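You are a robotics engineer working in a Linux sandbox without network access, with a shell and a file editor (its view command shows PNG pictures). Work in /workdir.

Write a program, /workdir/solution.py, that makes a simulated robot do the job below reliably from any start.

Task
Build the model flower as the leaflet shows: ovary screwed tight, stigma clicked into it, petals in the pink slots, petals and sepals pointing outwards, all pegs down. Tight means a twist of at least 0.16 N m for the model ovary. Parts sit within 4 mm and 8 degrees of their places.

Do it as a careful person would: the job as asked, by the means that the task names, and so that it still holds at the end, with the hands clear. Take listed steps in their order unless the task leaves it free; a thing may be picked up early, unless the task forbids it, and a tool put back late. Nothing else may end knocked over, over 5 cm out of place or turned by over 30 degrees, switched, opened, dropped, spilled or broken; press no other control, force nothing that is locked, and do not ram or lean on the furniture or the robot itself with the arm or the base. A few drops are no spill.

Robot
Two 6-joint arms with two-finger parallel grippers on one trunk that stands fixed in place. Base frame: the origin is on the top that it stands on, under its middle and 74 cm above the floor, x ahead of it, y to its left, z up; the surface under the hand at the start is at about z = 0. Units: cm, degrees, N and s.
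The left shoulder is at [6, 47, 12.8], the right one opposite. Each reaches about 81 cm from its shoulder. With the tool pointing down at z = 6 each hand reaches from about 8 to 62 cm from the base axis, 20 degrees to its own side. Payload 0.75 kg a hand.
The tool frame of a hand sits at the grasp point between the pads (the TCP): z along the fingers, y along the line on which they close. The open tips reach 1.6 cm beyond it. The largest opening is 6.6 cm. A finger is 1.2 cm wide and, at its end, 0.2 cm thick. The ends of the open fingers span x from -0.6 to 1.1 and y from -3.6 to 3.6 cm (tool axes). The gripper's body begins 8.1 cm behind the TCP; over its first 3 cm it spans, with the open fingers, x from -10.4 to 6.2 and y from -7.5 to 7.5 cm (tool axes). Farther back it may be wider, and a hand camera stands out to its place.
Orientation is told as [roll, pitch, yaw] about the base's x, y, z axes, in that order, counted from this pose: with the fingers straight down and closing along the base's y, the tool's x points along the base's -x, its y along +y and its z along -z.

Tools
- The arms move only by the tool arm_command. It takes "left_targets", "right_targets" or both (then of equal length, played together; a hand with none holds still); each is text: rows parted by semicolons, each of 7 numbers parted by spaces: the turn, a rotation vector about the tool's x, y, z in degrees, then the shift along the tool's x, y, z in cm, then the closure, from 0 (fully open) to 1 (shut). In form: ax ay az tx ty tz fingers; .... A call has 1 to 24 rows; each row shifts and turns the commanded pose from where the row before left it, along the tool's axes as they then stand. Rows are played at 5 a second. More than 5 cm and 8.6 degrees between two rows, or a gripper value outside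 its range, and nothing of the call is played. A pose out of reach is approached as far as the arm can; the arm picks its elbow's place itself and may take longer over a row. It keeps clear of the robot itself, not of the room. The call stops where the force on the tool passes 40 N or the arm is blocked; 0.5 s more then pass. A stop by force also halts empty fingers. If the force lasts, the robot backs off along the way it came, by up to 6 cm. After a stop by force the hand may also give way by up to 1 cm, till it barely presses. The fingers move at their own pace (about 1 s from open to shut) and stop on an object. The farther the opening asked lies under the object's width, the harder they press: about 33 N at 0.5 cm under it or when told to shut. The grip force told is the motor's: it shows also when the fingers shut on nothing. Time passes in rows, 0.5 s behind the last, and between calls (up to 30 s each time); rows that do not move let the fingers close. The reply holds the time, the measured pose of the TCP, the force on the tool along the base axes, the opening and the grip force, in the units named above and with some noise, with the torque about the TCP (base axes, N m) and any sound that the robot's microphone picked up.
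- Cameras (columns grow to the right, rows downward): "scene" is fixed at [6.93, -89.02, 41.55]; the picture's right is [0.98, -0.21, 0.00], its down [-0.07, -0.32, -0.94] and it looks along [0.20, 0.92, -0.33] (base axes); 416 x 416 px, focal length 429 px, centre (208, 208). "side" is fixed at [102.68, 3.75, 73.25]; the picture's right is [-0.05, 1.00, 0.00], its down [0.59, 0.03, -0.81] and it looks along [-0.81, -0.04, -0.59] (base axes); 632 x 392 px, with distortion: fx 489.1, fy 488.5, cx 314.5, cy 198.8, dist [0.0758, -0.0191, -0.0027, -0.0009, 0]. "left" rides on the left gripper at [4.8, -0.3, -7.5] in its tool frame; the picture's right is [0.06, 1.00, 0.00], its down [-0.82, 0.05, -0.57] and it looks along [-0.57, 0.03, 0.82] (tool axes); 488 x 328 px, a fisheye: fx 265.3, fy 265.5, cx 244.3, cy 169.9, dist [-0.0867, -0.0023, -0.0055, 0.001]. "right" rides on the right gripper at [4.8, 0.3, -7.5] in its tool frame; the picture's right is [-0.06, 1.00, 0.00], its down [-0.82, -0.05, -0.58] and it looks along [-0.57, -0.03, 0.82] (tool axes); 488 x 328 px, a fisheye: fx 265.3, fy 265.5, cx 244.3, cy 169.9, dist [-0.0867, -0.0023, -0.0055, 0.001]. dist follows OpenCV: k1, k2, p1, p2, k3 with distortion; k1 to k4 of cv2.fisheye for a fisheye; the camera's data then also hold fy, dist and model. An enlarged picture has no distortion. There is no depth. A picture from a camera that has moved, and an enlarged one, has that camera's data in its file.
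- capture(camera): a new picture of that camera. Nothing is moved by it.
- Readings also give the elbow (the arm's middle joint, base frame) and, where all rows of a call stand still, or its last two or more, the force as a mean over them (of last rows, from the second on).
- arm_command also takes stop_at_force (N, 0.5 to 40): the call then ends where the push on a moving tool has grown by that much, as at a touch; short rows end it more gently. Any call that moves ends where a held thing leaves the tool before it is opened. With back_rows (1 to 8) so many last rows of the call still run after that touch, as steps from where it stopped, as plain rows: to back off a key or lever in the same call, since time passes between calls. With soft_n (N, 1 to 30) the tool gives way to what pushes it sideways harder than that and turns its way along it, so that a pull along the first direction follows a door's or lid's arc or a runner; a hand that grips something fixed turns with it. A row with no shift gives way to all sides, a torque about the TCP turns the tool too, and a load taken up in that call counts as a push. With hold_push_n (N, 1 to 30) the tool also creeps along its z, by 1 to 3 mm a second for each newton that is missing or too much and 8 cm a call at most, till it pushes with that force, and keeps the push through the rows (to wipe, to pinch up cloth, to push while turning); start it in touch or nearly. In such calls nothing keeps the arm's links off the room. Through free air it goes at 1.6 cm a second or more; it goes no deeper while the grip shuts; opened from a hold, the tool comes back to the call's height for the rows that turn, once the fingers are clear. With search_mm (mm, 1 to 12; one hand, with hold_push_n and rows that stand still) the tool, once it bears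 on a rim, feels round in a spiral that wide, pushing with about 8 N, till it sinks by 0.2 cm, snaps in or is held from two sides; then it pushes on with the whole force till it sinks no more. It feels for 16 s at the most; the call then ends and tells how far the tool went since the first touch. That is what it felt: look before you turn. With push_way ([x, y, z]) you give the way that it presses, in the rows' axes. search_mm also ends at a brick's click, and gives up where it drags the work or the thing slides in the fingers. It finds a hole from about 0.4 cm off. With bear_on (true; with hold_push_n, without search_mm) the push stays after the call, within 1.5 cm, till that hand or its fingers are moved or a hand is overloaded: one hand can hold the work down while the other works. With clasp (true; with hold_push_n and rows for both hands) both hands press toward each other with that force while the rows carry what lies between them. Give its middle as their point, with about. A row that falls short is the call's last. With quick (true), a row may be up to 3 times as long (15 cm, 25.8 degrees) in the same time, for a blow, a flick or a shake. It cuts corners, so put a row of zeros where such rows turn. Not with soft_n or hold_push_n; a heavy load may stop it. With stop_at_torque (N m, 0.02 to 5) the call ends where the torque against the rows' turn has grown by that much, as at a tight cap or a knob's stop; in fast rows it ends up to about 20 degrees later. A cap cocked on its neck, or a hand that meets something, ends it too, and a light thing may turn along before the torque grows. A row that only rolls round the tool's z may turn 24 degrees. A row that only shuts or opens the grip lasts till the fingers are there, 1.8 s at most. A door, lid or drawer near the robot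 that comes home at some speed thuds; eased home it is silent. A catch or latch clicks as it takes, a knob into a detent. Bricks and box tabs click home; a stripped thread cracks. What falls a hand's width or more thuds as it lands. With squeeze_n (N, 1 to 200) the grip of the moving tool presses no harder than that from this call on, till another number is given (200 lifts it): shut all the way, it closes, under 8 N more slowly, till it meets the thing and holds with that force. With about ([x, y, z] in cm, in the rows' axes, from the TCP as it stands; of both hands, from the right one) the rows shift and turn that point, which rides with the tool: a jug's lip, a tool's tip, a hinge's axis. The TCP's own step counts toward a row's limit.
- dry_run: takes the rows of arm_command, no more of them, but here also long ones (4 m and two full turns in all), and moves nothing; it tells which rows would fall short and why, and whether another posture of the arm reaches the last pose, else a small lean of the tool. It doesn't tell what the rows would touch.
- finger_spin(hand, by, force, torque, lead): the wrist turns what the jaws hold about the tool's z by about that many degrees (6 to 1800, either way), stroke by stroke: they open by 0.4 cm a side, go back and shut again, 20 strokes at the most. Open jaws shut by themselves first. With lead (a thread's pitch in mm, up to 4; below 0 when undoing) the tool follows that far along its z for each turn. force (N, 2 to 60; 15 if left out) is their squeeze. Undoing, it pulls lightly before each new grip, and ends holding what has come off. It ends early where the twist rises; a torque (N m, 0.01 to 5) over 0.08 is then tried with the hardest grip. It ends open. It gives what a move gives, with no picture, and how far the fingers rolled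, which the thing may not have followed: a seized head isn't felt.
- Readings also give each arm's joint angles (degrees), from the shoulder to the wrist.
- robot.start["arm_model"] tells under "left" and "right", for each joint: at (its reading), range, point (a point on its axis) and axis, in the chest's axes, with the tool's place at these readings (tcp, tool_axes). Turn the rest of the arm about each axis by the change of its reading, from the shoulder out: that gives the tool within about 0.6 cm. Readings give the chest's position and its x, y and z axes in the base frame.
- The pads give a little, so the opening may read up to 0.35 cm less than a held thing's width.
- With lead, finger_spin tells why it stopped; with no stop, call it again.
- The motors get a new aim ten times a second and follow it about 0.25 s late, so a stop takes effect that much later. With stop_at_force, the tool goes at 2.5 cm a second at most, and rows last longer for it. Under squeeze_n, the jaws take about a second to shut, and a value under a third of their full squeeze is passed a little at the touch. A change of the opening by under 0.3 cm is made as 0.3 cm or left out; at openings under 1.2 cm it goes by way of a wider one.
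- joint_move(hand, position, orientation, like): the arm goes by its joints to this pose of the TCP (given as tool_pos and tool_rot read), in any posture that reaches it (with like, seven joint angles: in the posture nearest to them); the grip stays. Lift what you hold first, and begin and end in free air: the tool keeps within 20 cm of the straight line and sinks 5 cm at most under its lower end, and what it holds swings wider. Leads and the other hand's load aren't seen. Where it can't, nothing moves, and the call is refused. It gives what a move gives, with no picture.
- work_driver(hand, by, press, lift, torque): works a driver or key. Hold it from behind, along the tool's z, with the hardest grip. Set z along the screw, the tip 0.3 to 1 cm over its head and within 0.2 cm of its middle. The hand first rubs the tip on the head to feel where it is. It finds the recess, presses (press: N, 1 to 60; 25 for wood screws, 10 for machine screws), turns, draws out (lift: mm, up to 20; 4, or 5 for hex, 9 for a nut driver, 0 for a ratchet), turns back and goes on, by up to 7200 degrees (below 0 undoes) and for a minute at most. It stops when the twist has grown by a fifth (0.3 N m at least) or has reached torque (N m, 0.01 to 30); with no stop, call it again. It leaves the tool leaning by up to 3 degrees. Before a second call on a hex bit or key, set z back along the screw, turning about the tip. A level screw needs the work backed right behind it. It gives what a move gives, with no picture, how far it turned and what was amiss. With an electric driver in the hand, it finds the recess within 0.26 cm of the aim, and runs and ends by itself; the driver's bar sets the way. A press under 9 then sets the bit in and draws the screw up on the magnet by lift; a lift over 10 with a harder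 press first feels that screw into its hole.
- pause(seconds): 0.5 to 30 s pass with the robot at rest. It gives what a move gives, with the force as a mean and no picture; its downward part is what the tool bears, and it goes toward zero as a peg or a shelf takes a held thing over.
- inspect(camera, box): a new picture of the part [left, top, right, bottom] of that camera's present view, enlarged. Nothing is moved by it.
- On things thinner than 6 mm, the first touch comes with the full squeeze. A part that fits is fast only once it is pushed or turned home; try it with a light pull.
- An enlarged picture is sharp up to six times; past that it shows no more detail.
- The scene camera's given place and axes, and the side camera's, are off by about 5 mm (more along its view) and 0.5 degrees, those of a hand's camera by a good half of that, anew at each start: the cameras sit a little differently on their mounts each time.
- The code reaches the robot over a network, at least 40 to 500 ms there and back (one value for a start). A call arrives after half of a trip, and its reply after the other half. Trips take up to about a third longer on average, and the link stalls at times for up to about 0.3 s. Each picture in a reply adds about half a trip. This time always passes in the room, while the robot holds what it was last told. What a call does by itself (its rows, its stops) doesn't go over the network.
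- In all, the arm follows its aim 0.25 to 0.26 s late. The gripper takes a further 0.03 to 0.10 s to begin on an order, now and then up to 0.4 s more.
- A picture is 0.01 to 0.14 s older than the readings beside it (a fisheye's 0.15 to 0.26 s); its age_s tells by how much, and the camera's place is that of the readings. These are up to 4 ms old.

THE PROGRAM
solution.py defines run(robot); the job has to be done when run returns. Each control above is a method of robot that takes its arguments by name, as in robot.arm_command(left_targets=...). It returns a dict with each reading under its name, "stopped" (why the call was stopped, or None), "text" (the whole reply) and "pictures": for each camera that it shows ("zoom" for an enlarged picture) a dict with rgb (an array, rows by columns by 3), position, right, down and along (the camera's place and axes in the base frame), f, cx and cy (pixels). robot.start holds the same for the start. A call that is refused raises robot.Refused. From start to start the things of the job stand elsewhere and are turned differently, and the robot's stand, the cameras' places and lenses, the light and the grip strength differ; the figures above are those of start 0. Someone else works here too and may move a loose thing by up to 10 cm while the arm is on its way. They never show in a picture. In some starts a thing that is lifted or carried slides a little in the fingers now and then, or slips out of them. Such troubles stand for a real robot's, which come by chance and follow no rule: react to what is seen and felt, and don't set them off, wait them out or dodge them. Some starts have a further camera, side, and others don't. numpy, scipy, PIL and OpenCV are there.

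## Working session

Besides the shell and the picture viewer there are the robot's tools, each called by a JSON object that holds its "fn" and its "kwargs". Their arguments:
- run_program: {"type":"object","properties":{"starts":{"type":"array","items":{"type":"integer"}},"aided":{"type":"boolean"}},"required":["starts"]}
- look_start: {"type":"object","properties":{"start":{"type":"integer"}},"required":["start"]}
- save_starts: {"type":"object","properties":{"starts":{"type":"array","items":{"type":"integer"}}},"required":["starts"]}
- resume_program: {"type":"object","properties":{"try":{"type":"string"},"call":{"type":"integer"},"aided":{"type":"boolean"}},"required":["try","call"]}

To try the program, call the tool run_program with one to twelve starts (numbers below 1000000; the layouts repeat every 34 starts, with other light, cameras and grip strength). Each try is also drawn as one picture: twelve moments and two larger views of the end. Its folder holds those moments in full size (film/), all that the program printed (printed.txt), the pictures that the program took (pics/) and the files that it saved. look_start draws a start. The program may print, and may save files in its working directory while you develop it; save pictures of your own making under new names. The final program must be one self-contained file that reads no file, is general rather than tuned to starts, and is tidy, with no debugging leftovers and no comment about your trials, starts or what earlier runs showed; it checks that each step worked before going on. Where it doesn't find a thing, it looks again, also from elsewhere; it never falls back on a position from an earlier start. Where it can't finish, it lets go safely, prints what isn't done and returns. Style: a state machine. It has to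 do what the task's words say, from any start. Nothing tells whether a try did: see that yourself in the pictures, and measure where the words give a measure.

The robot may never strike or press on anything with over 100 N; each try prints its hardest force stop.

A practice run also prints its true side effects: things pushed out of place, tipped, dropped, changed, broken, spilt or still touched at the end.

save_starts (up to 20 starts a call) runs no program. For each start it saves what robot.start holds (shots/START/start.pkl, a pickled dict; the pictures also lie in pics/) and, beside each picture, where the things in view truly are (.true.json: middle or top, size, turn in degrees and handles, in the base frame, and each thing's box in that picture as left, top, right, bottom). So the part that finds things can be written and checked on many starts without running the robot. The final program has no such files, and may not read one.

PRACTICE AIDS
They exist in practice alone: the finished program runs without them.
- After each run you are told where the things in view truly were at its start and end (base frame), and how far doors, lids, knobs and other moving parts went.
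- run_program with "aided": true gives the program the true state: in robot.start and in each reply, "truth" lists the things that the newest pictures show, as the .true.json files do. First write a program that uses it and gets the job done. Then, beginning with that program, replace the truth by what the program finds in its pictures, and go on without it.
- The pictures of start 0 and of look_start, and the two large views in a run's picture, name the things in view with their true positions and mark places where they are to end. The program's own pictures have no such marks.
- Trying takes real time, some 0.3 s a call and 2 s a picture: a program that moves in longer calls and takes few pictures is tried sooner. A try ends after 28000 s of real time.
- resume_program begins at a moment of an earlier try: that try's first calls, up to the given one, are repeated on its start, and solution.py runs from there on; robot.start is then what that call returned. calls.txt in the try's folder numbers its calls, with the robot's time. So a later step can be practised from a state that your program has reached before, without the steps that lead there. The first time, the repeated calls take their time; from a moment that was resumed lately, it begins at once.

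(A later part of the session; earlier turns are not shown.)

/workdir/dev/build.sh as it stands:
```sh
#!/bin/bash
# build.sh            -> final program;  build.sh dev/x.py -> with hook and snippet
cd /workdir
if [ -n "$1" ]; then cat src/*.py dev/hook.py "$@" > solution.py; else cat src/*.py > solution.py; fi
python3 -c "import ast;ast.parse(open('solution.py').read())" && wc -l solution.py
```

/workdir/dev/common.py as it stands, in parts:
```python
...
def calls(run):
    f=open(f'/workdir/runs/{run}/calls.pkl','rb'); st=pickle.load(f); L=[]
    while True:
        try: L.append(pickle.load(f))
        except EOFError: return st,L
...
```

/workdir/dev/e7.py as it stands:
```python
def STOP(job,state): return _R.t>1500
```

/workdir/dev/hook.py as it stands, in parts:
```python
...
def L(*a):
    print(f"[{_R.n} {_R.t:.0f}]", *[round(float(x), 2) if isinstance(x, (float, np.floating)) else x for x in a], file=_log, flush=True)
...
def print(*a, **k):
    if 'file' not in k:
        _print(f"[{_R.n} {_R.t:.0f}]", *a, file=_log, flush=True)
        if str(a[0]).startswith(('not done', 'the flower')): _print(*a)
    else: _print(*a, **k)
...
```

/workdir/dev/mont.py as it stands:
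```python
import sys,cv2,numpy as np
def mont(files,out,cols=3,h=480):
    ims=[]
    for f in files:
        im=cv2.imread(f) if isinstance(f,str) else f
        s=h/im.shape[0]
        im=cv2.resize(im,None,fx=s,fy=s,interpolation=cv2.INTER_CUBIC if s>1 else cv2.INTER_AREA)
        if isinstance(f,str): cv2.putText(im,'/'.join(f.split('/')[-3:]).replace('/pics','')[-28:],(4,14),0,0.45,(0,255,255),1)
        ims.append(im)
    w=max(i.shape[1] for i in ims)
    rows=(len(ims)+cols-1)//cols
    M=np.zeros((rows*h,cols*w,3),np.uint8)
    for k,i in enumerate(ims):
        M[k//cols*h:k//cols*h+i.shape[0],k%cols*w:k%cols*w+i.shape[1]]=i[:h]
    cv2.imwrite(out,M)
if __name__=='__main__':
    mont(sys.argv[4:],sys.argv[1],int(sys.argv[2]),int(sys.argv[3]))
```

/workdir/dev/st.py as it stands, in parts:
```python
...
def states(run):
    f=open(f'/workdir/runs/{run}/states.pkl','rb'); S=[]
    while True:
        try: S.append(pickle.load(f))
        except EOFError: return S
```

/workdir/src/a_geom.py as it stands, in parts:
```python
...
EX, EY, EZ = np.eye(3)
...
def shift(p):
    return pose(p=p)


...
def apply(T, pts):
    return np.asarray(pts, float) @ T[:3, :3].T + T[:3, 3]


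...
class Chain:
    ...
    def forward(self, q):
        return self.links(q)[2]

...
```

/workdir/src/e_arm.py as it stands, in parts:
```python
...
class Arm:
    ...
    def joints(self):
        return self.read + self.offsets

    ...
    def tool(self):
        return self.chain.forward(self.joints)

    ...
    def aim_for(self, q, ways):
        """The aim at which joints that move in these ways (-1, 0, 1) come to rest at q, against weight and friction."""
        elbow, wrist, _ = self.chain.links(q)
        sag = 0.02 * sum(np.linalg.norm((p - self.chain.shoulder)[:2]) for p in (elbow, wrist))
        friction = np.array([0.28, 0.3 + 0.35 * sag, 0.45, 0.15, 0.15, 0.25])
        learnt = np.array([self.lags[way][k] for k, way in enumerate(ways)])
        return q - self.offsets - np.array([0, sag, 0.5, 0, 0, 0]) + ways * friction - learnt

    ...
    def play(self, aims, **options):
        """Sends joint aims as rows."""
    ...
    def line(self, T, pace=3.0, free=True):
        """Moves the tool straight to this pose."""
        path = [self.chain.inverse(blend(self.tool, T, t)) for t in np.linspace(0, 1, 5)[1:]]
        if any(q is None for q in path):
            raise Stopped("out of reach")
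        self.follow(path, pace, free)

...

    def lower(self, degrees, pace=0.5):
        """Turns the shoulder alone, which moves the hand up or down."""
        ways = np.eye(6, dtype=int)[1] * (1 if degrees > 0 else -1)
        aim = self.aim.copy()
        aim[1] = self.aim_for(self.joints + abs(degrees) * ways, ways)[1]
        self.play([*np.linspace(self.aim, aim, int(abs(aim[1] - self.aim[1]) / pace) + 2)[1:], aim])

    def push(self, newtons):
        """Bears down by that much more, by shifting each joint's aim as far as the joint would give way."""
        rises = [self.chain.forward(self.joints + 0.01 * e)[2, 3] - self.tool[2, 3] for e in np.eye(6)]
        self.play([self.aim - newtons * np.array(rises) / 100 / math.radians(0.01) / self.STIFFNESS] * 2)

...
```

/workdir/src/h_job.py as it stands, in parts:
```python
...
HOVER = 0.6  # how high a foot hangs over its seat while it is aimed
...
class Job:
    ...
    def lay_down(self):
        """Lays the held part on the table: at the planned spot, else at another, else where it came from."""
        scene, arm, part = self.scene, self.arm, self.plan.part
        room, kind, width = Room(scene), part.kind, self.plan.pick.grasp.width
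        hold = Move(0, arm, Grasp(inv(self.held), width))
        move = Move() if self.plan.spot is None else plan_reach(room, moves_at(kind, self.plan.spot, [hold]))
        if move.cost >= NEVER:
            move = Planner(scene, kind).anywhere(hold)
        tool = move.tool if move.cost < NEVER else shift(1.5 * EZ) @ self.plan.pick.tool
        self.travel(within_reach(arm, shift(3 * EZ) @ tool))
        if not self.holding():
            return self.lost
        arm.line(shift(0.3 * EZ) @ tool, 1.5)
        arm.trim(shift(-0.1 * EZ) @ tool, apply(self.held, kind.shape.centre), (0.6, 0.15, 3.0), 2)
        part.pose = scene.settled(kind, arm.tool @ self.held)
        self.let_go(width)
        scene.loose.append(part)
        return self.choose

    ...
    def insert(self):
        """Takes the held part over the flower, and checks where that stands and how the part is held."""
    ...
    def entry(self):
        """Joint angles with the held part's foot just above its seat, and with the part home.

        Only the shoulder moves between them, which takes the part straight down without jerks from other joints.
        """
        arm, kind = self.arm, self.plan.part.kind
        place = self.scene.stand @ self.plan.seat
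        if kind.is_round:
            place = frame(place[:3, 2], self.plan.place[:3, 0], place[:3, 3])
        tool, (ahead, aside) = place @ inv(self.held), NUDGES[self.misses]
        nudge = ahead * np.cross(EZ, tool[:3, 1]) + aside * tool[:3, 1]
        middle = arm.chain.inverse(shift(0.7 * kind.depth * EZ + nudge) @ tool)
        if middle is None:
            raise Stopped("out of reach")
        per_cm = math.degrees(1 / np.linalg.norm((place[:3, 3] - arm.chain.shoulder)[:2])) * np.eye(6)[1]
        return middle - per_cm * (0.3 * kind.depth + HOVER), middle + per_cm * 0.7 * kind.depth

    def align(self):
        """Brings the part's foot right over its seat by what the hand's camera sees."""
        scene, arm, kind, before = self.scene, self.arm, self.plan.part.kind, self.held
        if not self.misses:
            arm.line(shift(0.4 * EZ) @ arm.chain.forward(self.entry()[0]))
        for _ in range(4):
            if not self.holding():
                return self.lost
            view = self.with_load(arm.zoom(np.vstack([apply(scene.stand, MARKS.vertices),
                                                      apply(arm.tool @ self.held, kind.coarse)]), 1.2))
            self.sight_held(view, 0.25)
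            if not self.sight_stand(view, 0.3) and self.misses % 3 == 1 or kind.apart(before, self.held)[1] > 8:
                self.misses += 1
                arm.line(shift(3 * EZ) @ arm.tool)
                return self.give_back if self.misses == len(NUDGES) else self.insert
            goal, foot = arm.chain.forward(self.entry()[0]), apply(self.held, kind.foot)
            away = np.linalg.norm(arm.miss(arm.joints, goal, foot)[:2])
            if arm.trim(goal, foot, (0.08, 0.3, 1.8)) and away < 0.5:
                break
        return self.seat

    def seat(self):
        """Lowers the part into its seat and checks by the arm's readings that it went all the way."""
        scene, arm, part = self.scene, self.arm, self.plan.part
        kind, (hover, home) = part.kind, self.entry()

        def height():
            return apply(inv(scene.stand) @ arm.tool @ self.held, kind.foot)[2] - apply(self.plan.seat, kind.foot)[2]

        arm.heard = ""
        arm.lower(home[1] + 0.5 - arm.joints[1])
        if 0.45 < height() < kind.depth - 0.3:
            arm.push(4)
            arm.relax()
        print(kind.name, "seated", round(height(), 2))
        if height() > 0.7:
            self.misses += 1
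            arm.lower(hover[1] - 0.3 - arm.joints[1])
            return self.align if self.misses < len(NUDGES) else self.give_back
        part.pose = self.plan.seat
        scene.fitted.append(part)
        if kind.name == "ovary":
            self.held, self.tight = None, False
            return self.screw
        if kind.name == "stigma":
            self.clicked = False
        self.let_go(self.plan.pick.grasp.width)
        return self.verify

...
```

View /workdir/runs/020_start10/film.png

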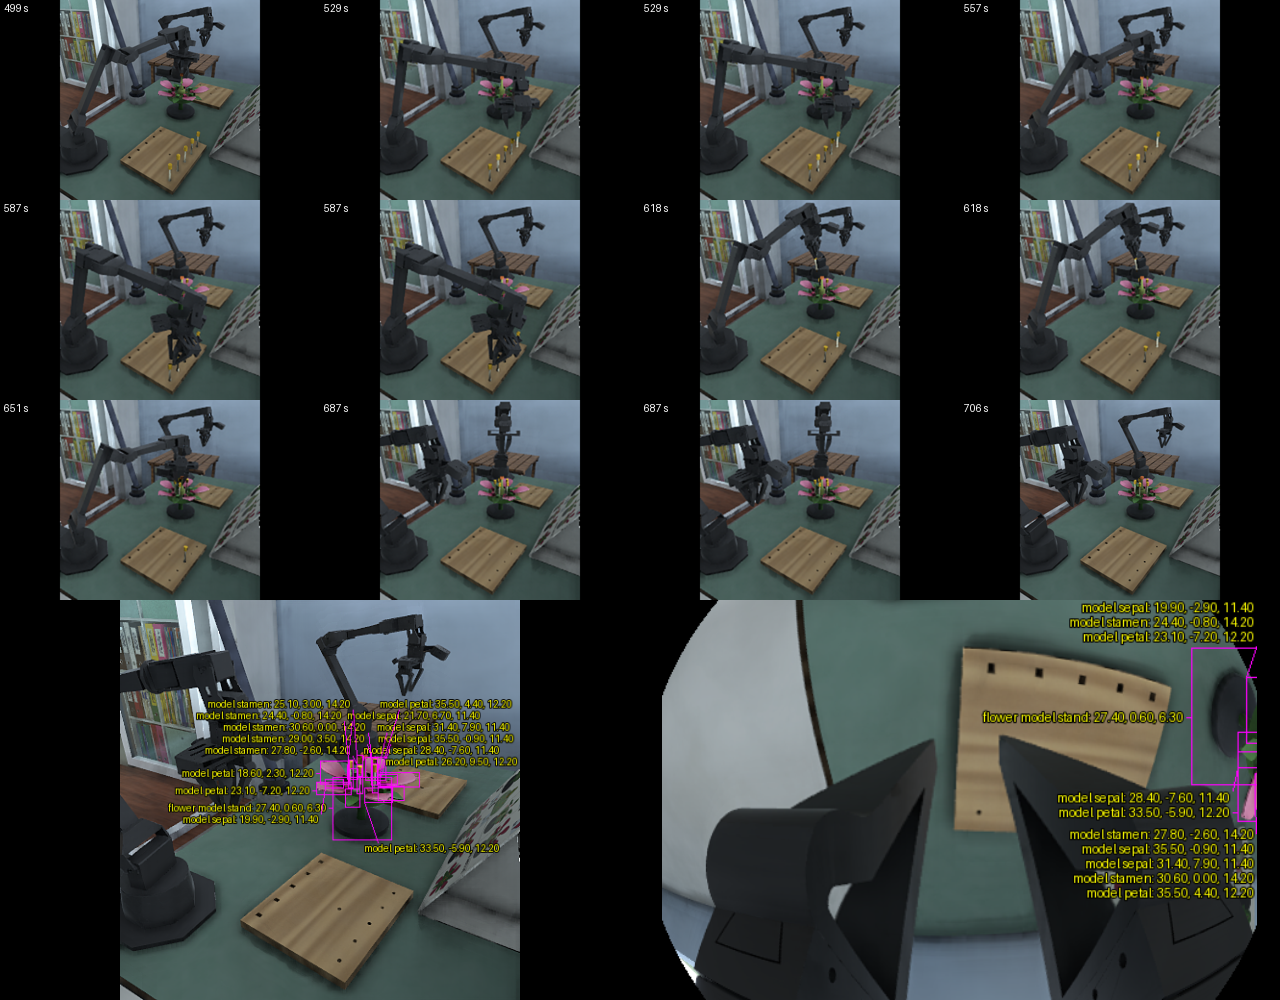

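```bash
cd /workdir && cat dev/seats.py dev/st.py dev/common.py; sed -n 1,75p runs/020_start10/log.txt | cut -c1-200
```

```text
import sys; sys.path.insert(0,'dev')
from st import *
np.set_printoptions(precision=2)
for run in sys.argv[1:]:
  S=states(run); st,L=calls(run)
  for i,(n,d) in enumerate(S):
    if n=='seat' and d['n']<len(L):
        h=d['arm']; a=d['arms'][h]; c=Chain.__new__(Chain); c.__dict__.update(a['chain']); held=d['job']['held']
        A=Arm.__new__(Arm); A.__dict__.update(a); A.chain=c; A.hand=h
        q0=A.joints.copy(); A.note(L[d['n']][2]); q1=A.joints
        kind=KINDS[d['plan'][0][0]]; seat=d['scene'][0]@kind.seats[d['plan'][4]]
        f=lambda q: apply(inv(seat)@c.forward(q)@held,kind.foot)-kind.foot
        rad=unit((seat[:3,3]-c.shoulder)*[1,1,0])@seat[:3,:3]
        print(d['n'],kind.name[:3],h[0],'hov',f(q0),'end',f(q1),'dq',q1-q0,'rad',rad[:2],'tilt',rotvec((inv(seat)@c.forward(q0)@held)[:3,:3])[:2].round(1),'el %.0f'%q0[2])
from common import *
def states(run):
    f=open(f'/workdir/runs/{run}/states.pkl','rb'); S=[]
    while True:
        try: S.append(pickle.load(f))
        except EOFError: return S
import sys,os,pickle,glob,json,time
sys.path.insert(0,'/workdir/dev')
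from mont import mont
for _f in sorted(glob.glob('/workdir/src/*.py')): exec(compile(open(_f).read(),_f,'exec'))
np.set_printoptions(precision=3,suppress=True,linewidth=170)
DOWN=np.diag([-1.,1,-1])
def campose(p): 
    U,_,V=np.linalg.svd(np.column_stack([p['right'],p['down'],p['along']])); return pose(U@V,p['position'])
def toolcam(st,h):
    m=st['arm_model'][h]; U,_,V=np.linalg.svd(np.array(m['tool_axes']).T)
    return inv(pose(U@V,np.array(m['tcp'])+st['chest position']))@campose(st['pictures'][h])
def save(name,rgb): cv2.imwrite('/workdir/view/'+name+'.png',np.ascontiguousarray(rgb[...,::-1]))
def calls(run):
    f=open(f'/workdir/runs/{run}/calls.pkl','rb'); st=pickle.load(f); L=[]
    while True:
        try: L.append(pickle.load(f))
        except EOFError: return st,L
class Still:
    def __init__(s,st): s.start=st
def shots(run):
    """yield (arm, call name, picture) with the arm at its state"""
    st,L=calls(run); A={h:Arm(Still(st),h) for h in HANDS}
    for n,kw,o in L:
        if n in('capture','inspect'):
            p=list(o['pictures'].values())[0]; yield A[kw['camera']],n,(p if n=='inspect' else straightened(p)),st
        elif isinstance(o,dict) and 'left_tool_pos' in o:
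            for a in A.values(): a.note(o)
def overlay(v,things,others=(),text='',crop=None):
    im=np.clip(v.image,0,255).astype(np.uint8)[...,::-1].copy(); hid=v.triangles([*others,*v.blockers]); P=[]
    for S,T in things:
        o=Outline(v,S,T,hid,240,True)
        if len(o.spots)<3: continue
        d,c=find_edges(v,o.spots,o.normals,o.tints,2,o.outer); P.append(o.spots)
        for s,cc,dd,ou in zip(o.spots,c,d,o.outer):
            cv2.circle(im,tuple(np.round(s*4).astype(int).tolist()),3,((255,255,255) if cc>.08 else (0,0,255)) if ou else (255,200,0),-1,cv2.LINE_AA,2)
    if crop and P:
        P=np.vstack(P); m=(P.min(0)+P.max(0))/2; r=int((P.max(0)-P.min(0)).max()/2*crop+8); im=cv2.getRectSubPix(im,(2*r,2*r),tuple(m.tolist())); im=cv2.resize(im,(320,320),interpolation=cv2.INTER_CUBIC)
    cv2.putText(im,text,(4,16),0,.5,(0,255,255)); return im
def survey(run):
    """calibrated wide views of a 012 run: dict hand->views, stand, start"""
    P,C=pickle.load(open('/workdir/dev/cal.pkl','rb'))[run]; V={h:[] for h in HANDS}
    for k,(a,n,p,st) in enumerate(shots(run)):
        a.offsets,a.mount=C[a.hand]
        if n=='capture' and k: V[a.hand].append(a.view(p))
    return V,P,st
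[3 505]     sight_stand pic 1 q 0.90 seen 0.49 n1 [-0.01 -0.02 -0.04 -0.03 -0.11 -0.08]
[3 505]     sight_fitted stigma True pic 1 q 0.79 seen 1.00 n1 [-0.07 -0.05  0.27  0.41 -0.41  0.04]
[3 505] PRESS
[5 506]     sight_stand pic 2 q 0.89 seen 0.48 n1 [ 0.02  0.01  0.03  0.01 -0.09 -0.05]
[5 506]     sight_fitted stigma True pic 2 q 0.87 seen 1.00 n1 [-0.05 -0.06  0.28  0.3  -0.77 -0.01]
[8 511]     trim 1 True [-0.01  0.24  0.18  0.09 -0.13 -0.11] -> [ 0.05  0.08  0.22 -0.31 -0.27  0.08]
[10 513] push [1.3, 1.8, 1.4] [-0.11 -0.05  7.1 ] 0.96
[11 514] push [-0.4, -1.9, -0.1] [-0.09 -0.06  7.09] 0.96
[12 515] push [-3.7, -5.8, 0.8] [-0.09 -0.08  7.08] 0.96
[13 516] push [-2.5, -6.0, 4.9] [-0.07 -0.04  7.07] 0.96
[14 517] push [1.3, 2.6, 13.9] [0.02 0.08 7.03] 0.93
[15 518] push [-1.8, -4.7, 9.3] [0.01 0.05 7.02] 0.93
[16 519] push [-0.9, -0.9, 13.4] [0.02 0.05 6.99] 0.91
[17 520] push [-1.0, -2.1, 14.0] [0.03 0.06 6.98] 0.91
[18 521] SOUND heard: snap
[18 521] push [1.4, 1.5, 18.9] [0.05 0.06 6.89] 0.91
[21 525] CHOOSE
[21 525] FETCH stamen [ 44.8 -28.1   4.8] [-0.  0.  1.] right 0/10 0.46 
[23 529]     sight_part pic 3 q 0.99 seen 0.92 n1 [-0.21 -0.2  -0.27 -0.78 -0.37 -1.46]
[24 531]     trim 0 True [-0.06 -0.13  0.29  0.17 -0.42  0.17] -> [-0.06 -0.13  0.29  0.17 -0.42  0.17]
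[25 532]     trim 0 True [-0.05 -0.02  0.1   0.25 -0.39  0.13] -> [-0.05 -0.02  0.1   0.25 -0.39  0.13]
[27 535]     opening 1.14
[27 535] CARRY
[28 535]     sight_held pic 4 q 0.99 seen 0.85 n1 [ 0.   -0.01 -0.17  0.5   0.12 -0.26]
[28 535] INSERT
[30 539]     sight_stand pic 5 q 0.76 seen 0.17 n1 [ 0.06 -0.05 -0.09  0.04 -0.03  0.  ]
[30 539]     sight_held pic 5 q 0.94 seen 0.77 n1 [-0.03  0.01  0.07  0.13  0.12 -0.01]
[30 539] ALIGN
[32 542]     sight_held pic 6 q 0.97 seen 0.80 n1 [ 0.03 -0.01 -0.03 -0.14 -0.18  0.  ]
[32 542]     sight_stand pic 6 q 0.85 seen 0.33 n1 [-0.1   0.04 -0.02  0.28 -0.18  0.09]
[36 545]     trim 4 True [-0.18 -0.1  -0.73 -0.14  0.32  0.14] -> [ 0.08 -0.01  0.05  0.84 -0.67  0.14]
[36 545] SEAT
[37 547] stamen seated 1.25
[38 549] ALIGN
[39 549]     sight_held pic 7 q 0.93 seen 0.83 n1 [ 0.01 -0.   -0.02 -0.09  0.07  0.  ]
[39 549]     sight_stand pic 7 q 0.80 seen 0.31 n1 [-0.   -0.01  0.01  0.21 -0.11 -0.01]
[41 551]     trim 2 True [ 0.12  0.02 -1.85 -0.57  0.37  0.14] -> [ 0.04  0.04 -0.02  0.82 -0.23  0.39]
[41 551] SEAT
[42 552] stamen seated 1.48
[43 555] ALIGN
[44 555]     sight_held pic 8 q 0.97 seen 0.82 n1 [-0.01  0.    0.02 -0.06  0.03 -0.01]
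[44 555]     sight_stand pic 8 q 0.79 seen 0.31 n1 [ 0.04  0.01 -0.02  0.1  -0.12 -0.04]
[46 557]     trim 2 True [ 0.01  0.21 -1.99 -0.79  0.65  0.58] -> [-0.01 -0.05  0.3   0.7  -0.44  0.73]
[46 557] SEAT
[47 559] stamen seated 1.32
[48 562] ALIGN
[49 562]     sight_held pic 9 q 0.98 seen 0.81 n1 [ 0.    0.   -0.01 -0.26  1.37  0.1 ]
[49 562]     sight_stand pic 9 q 0.85 seen 0.30 n1 [-0.06 -0.02  0.02 -0.04 -0.02  0.04]
[54 566]     trim 5 True [-0.23 -0.05 -1.62  0.38  0.25  0.9 ] -> [-0.01 -0.07  0.26  1.37 -0.64  0.77]
[54 566] SEAT
[55 567] stamen seated 1.89
[56 569] ALIGN
[57 569]     sight_held pic 10 q 0.98 seen 0.78 n1 [-0.03 -0.    0.07  0.2   0.04 -0.05]
[57 569]     sight_stand pic 10 q 0.89 seen 0.28 n1 [ 0.05 -0.03  0.01 -0.03  0.   -0.1 ]
[60 572]     trim 3 True [ 0.12 -0.26 -2.68 -1.58  1.13  0.56] -> [ 0.03  0.05  0.28  1.61  0.11 -0.  ]
[60 572] SEAT
[63 576] stamen seated 0.47
[65 579] VERIFY
[66 579]     sight_stand pic 11 q 0.87 seen 0.38 n1 [-0.01  0.04 -0.01 -0.01  0.28  0.14]
[66 579]     sight_fitted stamen True pic 11 q 0.95 seen 0.93 n1 [-0.05 -0.05  0.22  0.24 -1.24  0.47]
[66 579] CHOOSE
[66 579] FETCH stamen [ 43.1 -43.1   4.8] [0. 0. 1.] right 0/20 0.33 
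[68 584]     sight_part pic 12 q 0.98 seen 0.93 n1 [-0.3  -0.07 -0.21 -0.49  1.42  2.13]
[70 587]     trim 1 True [-0.34 -0.12  0.25  0.15  0.3   0.34] -> [-0.04 -0.04  0.11  0.43 -0.54  0.39]
[73 590]     trim 2 True [-0.24 -0.22 -0.   -0.08  0.23 -0.04] -> [-0.11 -0.07 -0.11 -0.7  -0.37  0.07]
[75 593]     opening 1.11
[75 593] CARRY
[76 593]     sight_held pic 13 q 0.96 seen 0.90 n1 [ 0.09 -0.01 -0.29 -0.05 -3.02  0.49]
[76 593] INSERT
[78 596]     sight_stand pic 14 q 0.83 seen 0.46 n1 [ 0.   -0.16 -0.03 -0.21  0.04 -0.13]
[78 596]     sight_held pic 14 q 0.92 seen 0.87 n1 [ 0.03  0.   -0.05 -0.03 -0.13  0.01]
[78 596] ALIGN
[80 599]     sight_held pic 15 q 0.88 seen 0.89 n1 [-0.01 -0.   -0.03 -0.11 -0.11  0.01]
[80 599]     sight_stand pic 15 q 0.82 seen 0.39 n1 [-0.03  0.08  0.07  0.13 -0.05 -0.03]
[81 600]     trim 1 True [-0.27  0.09 -0.28 -0.    0.07  0.2 ] -> [ 0.08  0.01  0.02 -0.04 -0.63 -0.1 ]
```

```bash
cd /workdir && cat > dev/q1.py <<'E'
import sys; sys.path.insert(0,'dev')
from st import *
np.set_printoptions(precision=2)
run=sys.argv[1]; a,b=int(sys.argv[2]),int(sys.argv[3])
S=states(run); st,L=calls(run)
for i,(n,d) in enumerate(S):
    if a<=d['n']<=b:
        x=d['arms'][d['arm']]; print(n,d['n'],'aim',x['aim'],'read',x['read'],'lags',x['lags'][1],x['lags'][-1])
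h=d['arm']
for k in range(a,b):
    n,kw,o=L[k]
    if n=='arm_command':
        h='left' if 'left_targets' in kw else 'right'
        print(k+1,h,len(kw[h+'_targets'].split(';')),np.delete(o[h+'_joint angles'],2),o[h+'_tool_pos'],o[h+'_wrist_force'],o['stopped'], [l for l in o['text'].splitlines() if 'short' in l or 'reach' in l])
E
python3 dev/q1.py 020_start10 29 64
```

```text
align 30 aim [ 64.1   25.07  40.23   6.43  82.89 -26.36] read [ 63.8   25.26  41.9    6.46  82.62 -26.13] lags [-0.06 -0.13  0.18  0.11 -0.33 -0.2 ] [-0.11 -0.39  0.73  0.15 -0.19 -0.05]
seat 36 aim [ 63.9   37.81  34.64   6.02  95.73 -24.83] read [ 63.79  39.2   35.28   6.16  95.77 -24.9 ] lags [-0.06 -0.14  0.13  0.15 -0.29 -0.15] [-0.11 -0.39  0.35  0.04 -0.18 -0.13]
align 38 aim [ 63.9   34.93  34.64   6.02  95.73 -24.83] read [ 63.83  36.71  36.24   6.01  95.35 -24.93] lags [-0.06 -0.14  0.13  0.15 -0.29 -0.15] [-0.11 -0.39  0.35  0.04 -0.18 -0.13]
seat 41 aim [ 63.87  38.14  35.29   5.71  95.17 -24.21] read [ 63.8   37.88  37.58   5.88  94.33 -24.82] lags [-0.06 -0.6   0.21  0.14 -0.29 -0.24] [-0.11 -0.53  0.63  0.02 -0.18 -0.25]
align 43 aim [ 63.87  34.36  35.29   5.71  95.17 -24.21] read [ 63.82  36.24  36.83   5.83  94.69 -24.58] lags [-0.06 -0.6   0.21  0.14 -0.29 -0.24] [-0.11 -0.53  0.63  0.02 -0.18 -0.25]
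seat 46 aim [ 63.91  37.54  35.57   5.8   94.53 -23.88] read [ 63.77  38.46  37.18   6.12  93.93 -24.47] lags [-0.06 -0.62  0.22  0.21 -0.29 -0.28] [-0.11 -0.53  0.67  0.08 -0.18 -0.25]
align 48 aim [ 63.91  34.9   35.57   5.8   94.53 -23.88] read [ 63.74  36.72  36.71   5.95  94.18 -24.39] lags [-0.06 -0.62  0.22  0.21 -0.29 -0.28] [-0.11 -0.53  0.67  0.08 -0.18 -0.25]
seat 54 aim [ 63.86  34.95  38.62   6.21  92.32 -24.71] read [ 63.77  37.04  39.72   6.31  92.14 -24.59] lags [-0.06 -0.78  0.59  0.21 -0.29 -0.34] [-0.11 -0.42  0.66  0.08 -0.18 -0.26]
align 56 aim [ 63.86  32.21  38.62   6.21  92.32 -24.71] read [ 63.75  34.26  39.18   6.26  92.11 -24.84] lags [-0.06 -0.78  0.59  0.21 -0.29 -0.34] [-0.11 -0.42  0.66  0.08 -0.18 -0.26]
seat 60 aim [ 63.86  34.82  38.89   5.59  92.67 -24.54] read [ 63.75  37.01  39.64   5.86  92.26 -25.49] lags [-0.06 -0.45  0.44  0.22 -0.29 -0.48] [-0.11 -0.19  0.62  0.11 -0.18 -0.34]
31 right 8 [ 63.8  38.2  35.5   5.7  95.3 -25.1] [28.85, 3.97, 21.56] [-3.3, -6.1, -2.2] None []
33 right 1 [ 63.8  38.7  36.3   5.8  95.2 -25.1] [28.81, 3.89, 20.7] [1.1, 0.8, 1.9] None []
34 right 1 [ 63.8  38.6  35.2   6.1  95.6 -25. ] [28.73, 4.03, 21.37] [-3.6, -5.8, -2.5] None []
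35 right 1 [ 63.8  39.1  35.2   5.7  95.6 -24.4] [28.88, 4.04, 20.85] [-1.4, -4.0, -0.7] None []
36 right 1 [ 63.8  39.3  35.    6.1  96.  -24.9] [28.75, 4.04, 20.77] [1.2, 1.6, 0.7] None []
37 right 4 [ 63.8  39.3  36.2   6.   95.2 -25. ] [28.77, 4.03, 20.12] [-1.9, -3.6, -1.6] None []
38 right 10 [ 63.8  36.9  35.8   6.   95.7 -24.9] [28.57, 3.65, 22.67] [1.2, 2.3, -1.3] None []
40 right 1 [ 63.8  37.9  36.9   5.8  95.3 -25.8] [28.71, 3.67, 21.1] [0.0, 0.6, 1.7] None []
41 right 1 [ 63.8  37.9  37.5   5.8  94.4 -24.9] [28.75, 3.86, 20.83] [-1.9, -2.6, 0.2] None []
42 right 3 [ 63.8  38.2  37.9   5.8  93.7 -24.7] [28.83, 4.01, 20.34] [1.0, 0.8, 1.0] None []
43 right 10 [ 63.8  36.4  36.5   5.8  95.  -24.6] [28.65, 3.65, 22.82] [0.0, 1.3, -3.1] None []
45 right 2 [ 63.8  38.4  36.5   6.2  94.3 -25.2] [28.77, 4.2, 20.87] [-0.8, -1.7, 0.6] None []
46 right 1 [ 63.8  38.6  36.9   6.   94.1 -24.4] [28.84, 4.15, 20.53] [2.6, 5.0, 3.1] None []
47 right 5 [ 63.8  39.1  36.6   6.   94.3 -24.4] [28.9, 4.22, 20.19] [-3.0, -8.0, 3.7] None []
48 right 11 [ 63.8  36.9  36.3   5.9  94.4 -24.3] [28.8, 3.89, 22.47] [1.1, 2.2, -1.6] None []
50 right 1 [ 63.8  37.7  39.1   6.3  93.1 -25.5] [28.67, 3.96, 20.21] [-0.2, -1.5, 2.1] None []
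51 right 1 [ 63.8  37.4  38.4   6.3  92.8 -25.5] [28.8, 4.17, 20.92] [4.0, 8.8, 2.3] None []
52 right 1 [ 63.8  37.1  39.3   6.2  92.4 -25.3] [28.76, 4.03, 20.69] [4.1, 7.1, 2.5] None []
53 right 1 [ 63.8  37.1  39.6   6.   92.2 -24.6] [28.82, 4.03, 20.58] [-1.7, -4.5, -2.0] None []
54 right 1 [ 63.8  37.1  39.6   6.3  92.2 -24.7] [28.72, 4.07, 20.58] [0.1, 0.7, -1.0] None []
55 right 2 [ 63.8  37.   39.3   6.3  92.6 -24.7] [28.71, 4.03, 20.78] [0.4, -0.9, -2.8] None []
56 right 7 [ 63.8  34.4  38.9   6.3  92.3 -24.9] [28.6, 3.76, 23.6] [4.4, 10.1, 3.1] None []
58 right 2 [ 63.8  38.3  38.6   6.   93.  -25.7] [28.86, 4.13, 19.84] [-4.1, -8.2, -3.3] None []
59 right 1 [ 63.8  37.4  38.6   5.7  92.6 -25.6] [28.95, 4.12, 20.81] [3.2, 7.7, 2.3] None []
60 right 1 [ 63.8  37.   39.6   5.8  92.3 -25.5] [28.86, 3.97, 20.63] [4.0, 8.0, 3.5] None []
61 right 6 [ 63.8  37.8  39.9   5.8  92.4 -25. ] [28.87, 3.96, 19.7] [-3.1, -5.9, -3.0] None []
62 right 2 [ 63.8  38.1  39.9   5.6  92.3 -25. ] [28.88, 4.03, 19.35] [0.6, 2.0, 1.8] None []
63 right 3 [ 63.9  38.2  39.6   5.6  92.8 -25. ] [28.84, 3.97, 19.41] [-2.1, -5.0, -2.4] None []
64 right 1 [ 63.9  38.2  39.4   5.6  92.9 -25. ] [28.85, 3.97, 19.5] [-1.9, -3.9, -1.1] None []
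```

```bash
cd /workdir && python3 - <<'E'
import re
p='src/e_arm.py'; s=open(p).read()
old=s[s.index("    def lower(self, degrees"):s.index("    def push(self")]
new='''    def lower(self, distance, pace=0.5):
        """Moves the hand down by so many cm, or up, by turning the shoulder alone."""
        ways = np.eye(6, dtype=int)[1] * (1 if distance > 0 else -1)
        degrees = math.degrees(abs(distance) / np.linalg.norm((self.tool[:3, 3] - self.chain.shoulder)[:2]))
        aim = self.aim.copy()
        aim[1] = self.aim_for(self.joints + degrees * ways, ways)[1]
        self.play([*np.linspace(self.aim, aim, int(abs(aim[1] - self.aim[1]) / pace) + 2)[1:], aim])

'''
s=s.replace(old,new); open(p,'w').write(s)
p='src/h_job.py'; s=open(p).read()
s=s.replace('''        """Joint angles with the held part's foot just above its seat, and with the part home.

        Only the shoulder moves between them, which takes the part straight down without jerks from other joints.
        """''','''        """The tool's pose with the held part's foot just above its seat.

        From there the shoulder alone takes the part straight down, without jerks from other joints.
        """''')
s=s.replace('''        return middle - per_cm * (0.3 * kind.depth + HOVER), middle + per_cm * 0.7 * kind.depth
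''','''        return arm.chain.forward(middle - per_cm * (0.3 * kind.depth + HOVER))
''')
s=s.replace("arm.line(shift(0.4 * EZ) @ arm.chain.forward(self.entry()[0]))","arm.line(shift(0.4 * EZ) @ self.entry())")
s=s.replace("goal, foot = arm.chain.forward(self.entry()[0]), apply(self.held, kind.foot)","goal, foot = self.entry(), apply(self.held, kind.foot)")
s=s.replace('''        scene, arm, part = self.scene, self.arm, self.plan.part
        kind, (hover, home) = part.kind, self.entry()
''','''        scene, arm, part, kind = self.scene, self.arm, self.plan.part, self.plan.part.kind
''')
s=s.replace("arm.lower(home[1] + 0.5 - arm.joints[1])","arm.lower(height() + 0.45)")
s=s.replace("arm.lower(hover[1] - 0.3 - arm.joints[1])","arm.lower(height() - kind.depth - HOVER - 0.2)")
open(p,'w').write(s)
p='dev/seats.py'; s=open(p).read(); s=s.replace("A.hand=h","A.hand=h; A.heard=''"); open(p,'w').write(s)
E
dev/build.sh dev/e7.py; python3 dev/seats.py 017_start10; sed -n 1,400p dev/summ.txt | awk 'NR<=14' | cut -c1-260
```

```text
2067 solution.py
0 ova l hov [ 0.02 -0.08  2.17] end [ 0.05 -0.    0.41] dq [ 0.01  1.92  0.05 -0.02  0.09  0.26] rad [-0.59 -0.81] tilt [-0.2  1. ] el 56
52 sep r hov [0.11 0.05 2.08] end [ 0.01 -0.04  0.09] dq [-0.    2.48 -0.1   0.29 -0.13  0.03] rad [-0.82  0.57] tilt [0.5 0.8] el 74
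67 sep r hov [0.1  0.09 2.05] end [-0.05 -0.03  0.32] dq [-0.    1.91 -0.09  0.22  0.27 -0.05] rad [0.33 0.94] tilt [ 0.4 -0.5] el 41
83 sep r hov [0.07 0.04 2.17] end [ 0.03  0.01 -0.01] dq [ 0.02  3.31 -1.86 -0.15  1.21  0.06] rad [ 0.47 -0.88] tilt [-1.4  0.1] el 38
100 sep r hov [0.18 0.06 1.91] end [0.43 0.08 1.42] dq [-0.01  1.17 -1.21  0.03  0.34 -0.01] rad [1.   0.07] tilt [ 0.2 -1.2] el 45
108 sep r hov [ 0.2  -0.02  1.91] end [0.29 0.   1.44] dq [ 0.03  0.78 -0.56 -0.04  0.19  0.43] rad [1.   0.07] tilt [-0.1 -0.4] el 43
114 sep r hov [0.1  0.01 2.14] end [ 0.16 -0.    1.39] dq [-0.01  0.85 -0.18 -0.04 -0.06  0.01] rad [1.   0.07] tilt [-0.2 -0.2] el 43
122 sep r hov [0.1  0.06 2.  ] end [-0.02  0.03  0.2 ] dq [-0.02  1.67  0.22 -0.   -0.07 -0.08] rad [1.   0.07] tilt [-0.2 -0.8] el 45
141 sep r hov [ 0.09 -0.06  1.99] end [0.06 0.06 0.07] dq [-0.02  2.44 -0.24 -0.2   0.21 -0.07] rad [-0.71 -0.71] tilt [-0.8  0.3] el 73
159 pet l hov [0.02 0.01 2.09] end [-0.05  0.02  0.3 ] dq [ 0.04  1.39  0.82 -0.09 -0.72  0.06] rad [ 0.96 -0.28] tilt [-0.  -0.9] el 50
178 pet l hov [-0.09  0.02  2.2 ] end [-0.07 -0.12  0.15] dq [-0.14  2.46 -0.07  0.15  0.19  0.12] rad [-0.52  0.85] tilt [1.3 0.7] el 69
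193 pet l hov [0.03 0.01 2.12] end [-0.06  0.19  0.05] dq [ 0.22  2.61 -0.11  0.06 -0.12  0.06] rad [-0.94 -0.35] tilt [-0.4  0.8] el 73
209 pet l hov [-0.05  0.01  2.11] end [-0.08 -0.1   0.04] dq [ 0.03  2.54 -0.67  0.07  0.63 -0.42] rad [0.65 0.76] tilt [ 1.  -0.8] el 43
231 pet l hov [ 0.03 -0.03  2.25] end [-0.    0.03  0.54] dq [ 0.01  1.92 -0.06  0.07  0.06  0.  ] rad [ 0.1 -1. ] tilt [-0.6 -0.5] el 54
240 pet l hov [ 0.03 -0.03  1.84] end [-0.01 -0.11  0.02] dq [ 0.06  1.98  0.06  0.   -0.43  0.13] rad [ 0.1  -0.99] tilt [-1.   0.1] el 56
262 sti r hov [-0.12 -0.02  1.76] end [ 0.09 -0.    0.29] dq [ 0.    2.27 -1.11  0.01  0.62  0.04] rad [1.   0.08] tilt [-0.  -1.3] el 48
== 0 ['scene', 'right', 'left', 'side'] [28.56, 4.12, 26.37] [28.04, -21.61, 30.76]
    flower model stand [39.6, -4.7, 6.3] [15.0, 15.0, 12.5] -78.0 0 [0.0, 12.5] 
    model petal [23.1, 39.8, 1.4] [6.2, 9.3, 5.1] 166.0 18 [-2.4, 5.3] 
    model petal [26.9, 26.7, 2.8] [6.2, 9.3, 5.1] -85.0 4 [0.0, 5.7] 
    model petal [27.6, 18.1, 2.8] [6.2, 9.3, 5.1] -85.0 4 [0.0, 5.7] 
    model petal [35.6, 39.2, 1.4] [6.2, 9.3, 5.1] 146.0 19 [-2.8, 5.6] 
    model petal [37.8, 27.7, 2.8] [6.2, 9.3, 5.1] -85.0 4 [0.0, 5.7] 
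    model sepal [23.1, -31.8, 1.9] [3.0, 6.7, 3.4] -87.0 7 [-0.1, 3.8] 
    model sepal [26.1, -41.5, 2.0] [3.0, 6.7, 3.4] -90.0 3 [0.1, 3.9] 
    model sepal [26.1, -36.5, 2.0] [3.0, 6.7, 3.4] -90.0 3 [0.1, 3.9] 
    model sepal [26.1, -26.5, 2.0] [3.0, 6.7, 3.4] -90.0 3 [0.1, 3.9] 
    model sepal [26.1, -21.5, 2.0] [3.0, 6.7, 3.4] -90.0 3 [0.1, 3.9] 
    model stamen [41.5, -41.5, 4.8] [1.3, 1.3, 8.8] -90.0 0 [0.5, 9.2] 
    model stamen [41.5, -36.5, 4.8] [1.3, 1.3, 8.8] -90.0 0 [0.5, 9.2] 
```

{"fn": "run_program", "kwargs": {"starts": [2,9]}}

```text
start 2: the program ran to its end; ended at 707 s after 473 calls; force stops 3, the hardest at 47 N; side effects: none; picture: runs/021_start2/film.png
truly, at the start (base frame, cm): flower model stand middle [28.3, 1.1, 6.3], turned -132.0 degrees; model petal middle [27.5, 37.1, 2.8], turned -90.0 degrees; model sepal middle [27.3, -18.6, 2.0], turned -92.0 degrees; model stamen middle [42.7, -19.2, 4.8], turned -92.0 degrees; model petal middle [27.5, 28.5, 2.8], turned -90.0 degrees; model sepal middle [27.2, -23.6, 2.0], turned -92.0 degrees; model stamen middle [42.6, -24.2, 4.8], turned -92.0 degrees; model petal middle [27.5, 19.9, 2.8], turned -90.0 degrees; model sepal middle [18.0, -28.6, 0.9], turned 179.0 degrees; model stamen middle [42.4, -29.2, 4.8], turned -92.0 degrees; model petal middle [38.5, 37.1, 2.8], turned -90.0 degrees; model sepal middle [26.8, -33.6, 2.0], turned -92.0 degrees; model stamen middle [42.2, -34.2, 4.8], turned -92.0 degrees; model petal middle [38.5, 28.5, 2.8], turned -90.0 degrees; model sepal middle [45.7, -41.2, 1.5], turned 88.0 degrees; model stamen middle [42.0, -39.2, 4.8], turned -92.0 degrees
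truly, at the end (base frame, cm): flower model stand middle [28.1, 1.1, 6.3], turned -134.0 degrees; model petal middle [24.2, -6.9, 12.2], turned 154.0 degrees; model sepal middle [20.8, -2.8, 11.4], turned 118.0 degrees; model stamen middle [42.7, -19.2, 4.8], turned -92.0 degrees; model petal middle [34.6, -5.1, 12.2], turned -134.0 degrees; model sepal middle [36.3, 0.0, 11.4], turned -98.0 degrees; model stamen middle [42.5, -24.2, 4.8], turned -92.0 degrees; model petal middle [26.6, 9.9, 12.2], turned 10.0 degrees; model sepal middle [31.7, 8.6, 11.4], turned -26.0 degrees; model stamen middle [42.3, -29.2, 4.8], turned -92.0 degrees; model petal middle [36.0, 5.3, 12.2], turned -62.0 degrees; model sepal middle [29.6, -7.0, 11.4], turned -170.0 degrees; model stamen middle [42.1, -34.2, 4.8], turned -92.0 degrees; model petal middle [19.3, 2.3, 12.2], turned 82.0 degrees; model sepal middle [22.1, 6.9, 11.4], turned 46.0 degrees; model stamen middle [42.0, -39.2, 4.8], turned -92.0 degrees
not done: 1 stigma not fitted, 5 stamen not fitted, stigma not clicked in
t 706.1 calls 473 pics 107

start 9: the program ran to its end; ended at 1409 s after 888 calls; force stops 2, the hardest at 52 N; side effects: none; picture: runs/021_start9/film.png
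truly, at the start (base frame, cm): flower model stand middle [35.4, -2.7, 6.3], turned -117.0 degrees; model petal middle [22.4, 40.2, 1.4], turned 146.0 degrees; model sepal middle [26.1, -21.5, 2.0], turned -90.0 degrees; model stamen middle [41.5, -21.5, 4.8], turned -90.0 degrees; model petal middle [25.1, 29.2, 2.8], turned -87.0 degrees; model sepal middle [26.1, -26.5, 2.0], turned -90.0 degrees; model stamen middle [41.5, -26.5, 4.8], turned -90.0 degrees; model petal middle [27.5, 17.0, 1.4], turned -49.0 degrees; model sepal middle [26.1, -31.5, 2.0], turned -90.0 degrees; model stamen middle [41.5, -31.5, 4.8], turned -90.0 degrees; model petal middle [35.6, 38.4, 2.8], turned -87.0 degrees; model sepal middle [16.9, -30.4, 0.9], turned -100.0 degrees; model stamen middle [41.5, -36.5, 4.8], turned -90.0 degrees; model petal middle [36.0, 29.8, 2.8], turned -87.0 degrees; model sepal middle [26.1, -41.5, 2.0], turned -90.0 degrees; model stamen middle [41.5, -41.5, 4.8], turned -90.0 degrees
truly, at the end (base frame, cm): flower model stand middle [35.4, -2.7, 6.3], turned -118.0 degrees; model petal middle [43.3, -6.8, 12.2], turned -118.0 degrees; model sepal middle [43.6, -1.5, 11.4], turned -82.0 degrees; model stamen middle [36.8, -5.6, 14.2], turned 57.0 degrees; model petal middle [16.0, 1.3, 0.5], turned 0.0 degrees; model sepal middle [29.4, -8.5, 11.4], turned 134.0 degrees; model stamen middle [33.0, -5.0, 14.2], turned -135.0 degrees; model petal middle [41.8, 3.5, 12.2], turned -46.0 degrees; model sepal middle [39.0, -10.1, 11.4], turned -154.0 degrees; model stamen middle [38.6, -2.2, 14.2], turned 67.0 degrees; model petal middle [33.9, -11.5, 12.2], turned 170.0 degrees; model sepal middle [36.8, 5.5, 11.4], turned -10.0 degrees; model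 stamen middle [32.4, -1.2, 14.2], turned 16.0 degrees; model petal middle [26.5, -3.9, 12.2], turned 98.0 degrees; model sepal middle [28.1, 1.2, 11.4], turned 62.0 degrees; model stamen middle [35.9, 0.6, 14.2], turned 109.0 degrees
not done: 1 ovary not fitted, 1 petal not fitted, ovary not tight, stigma not clicked in
t 1408.8 calls 888 pics 255
```

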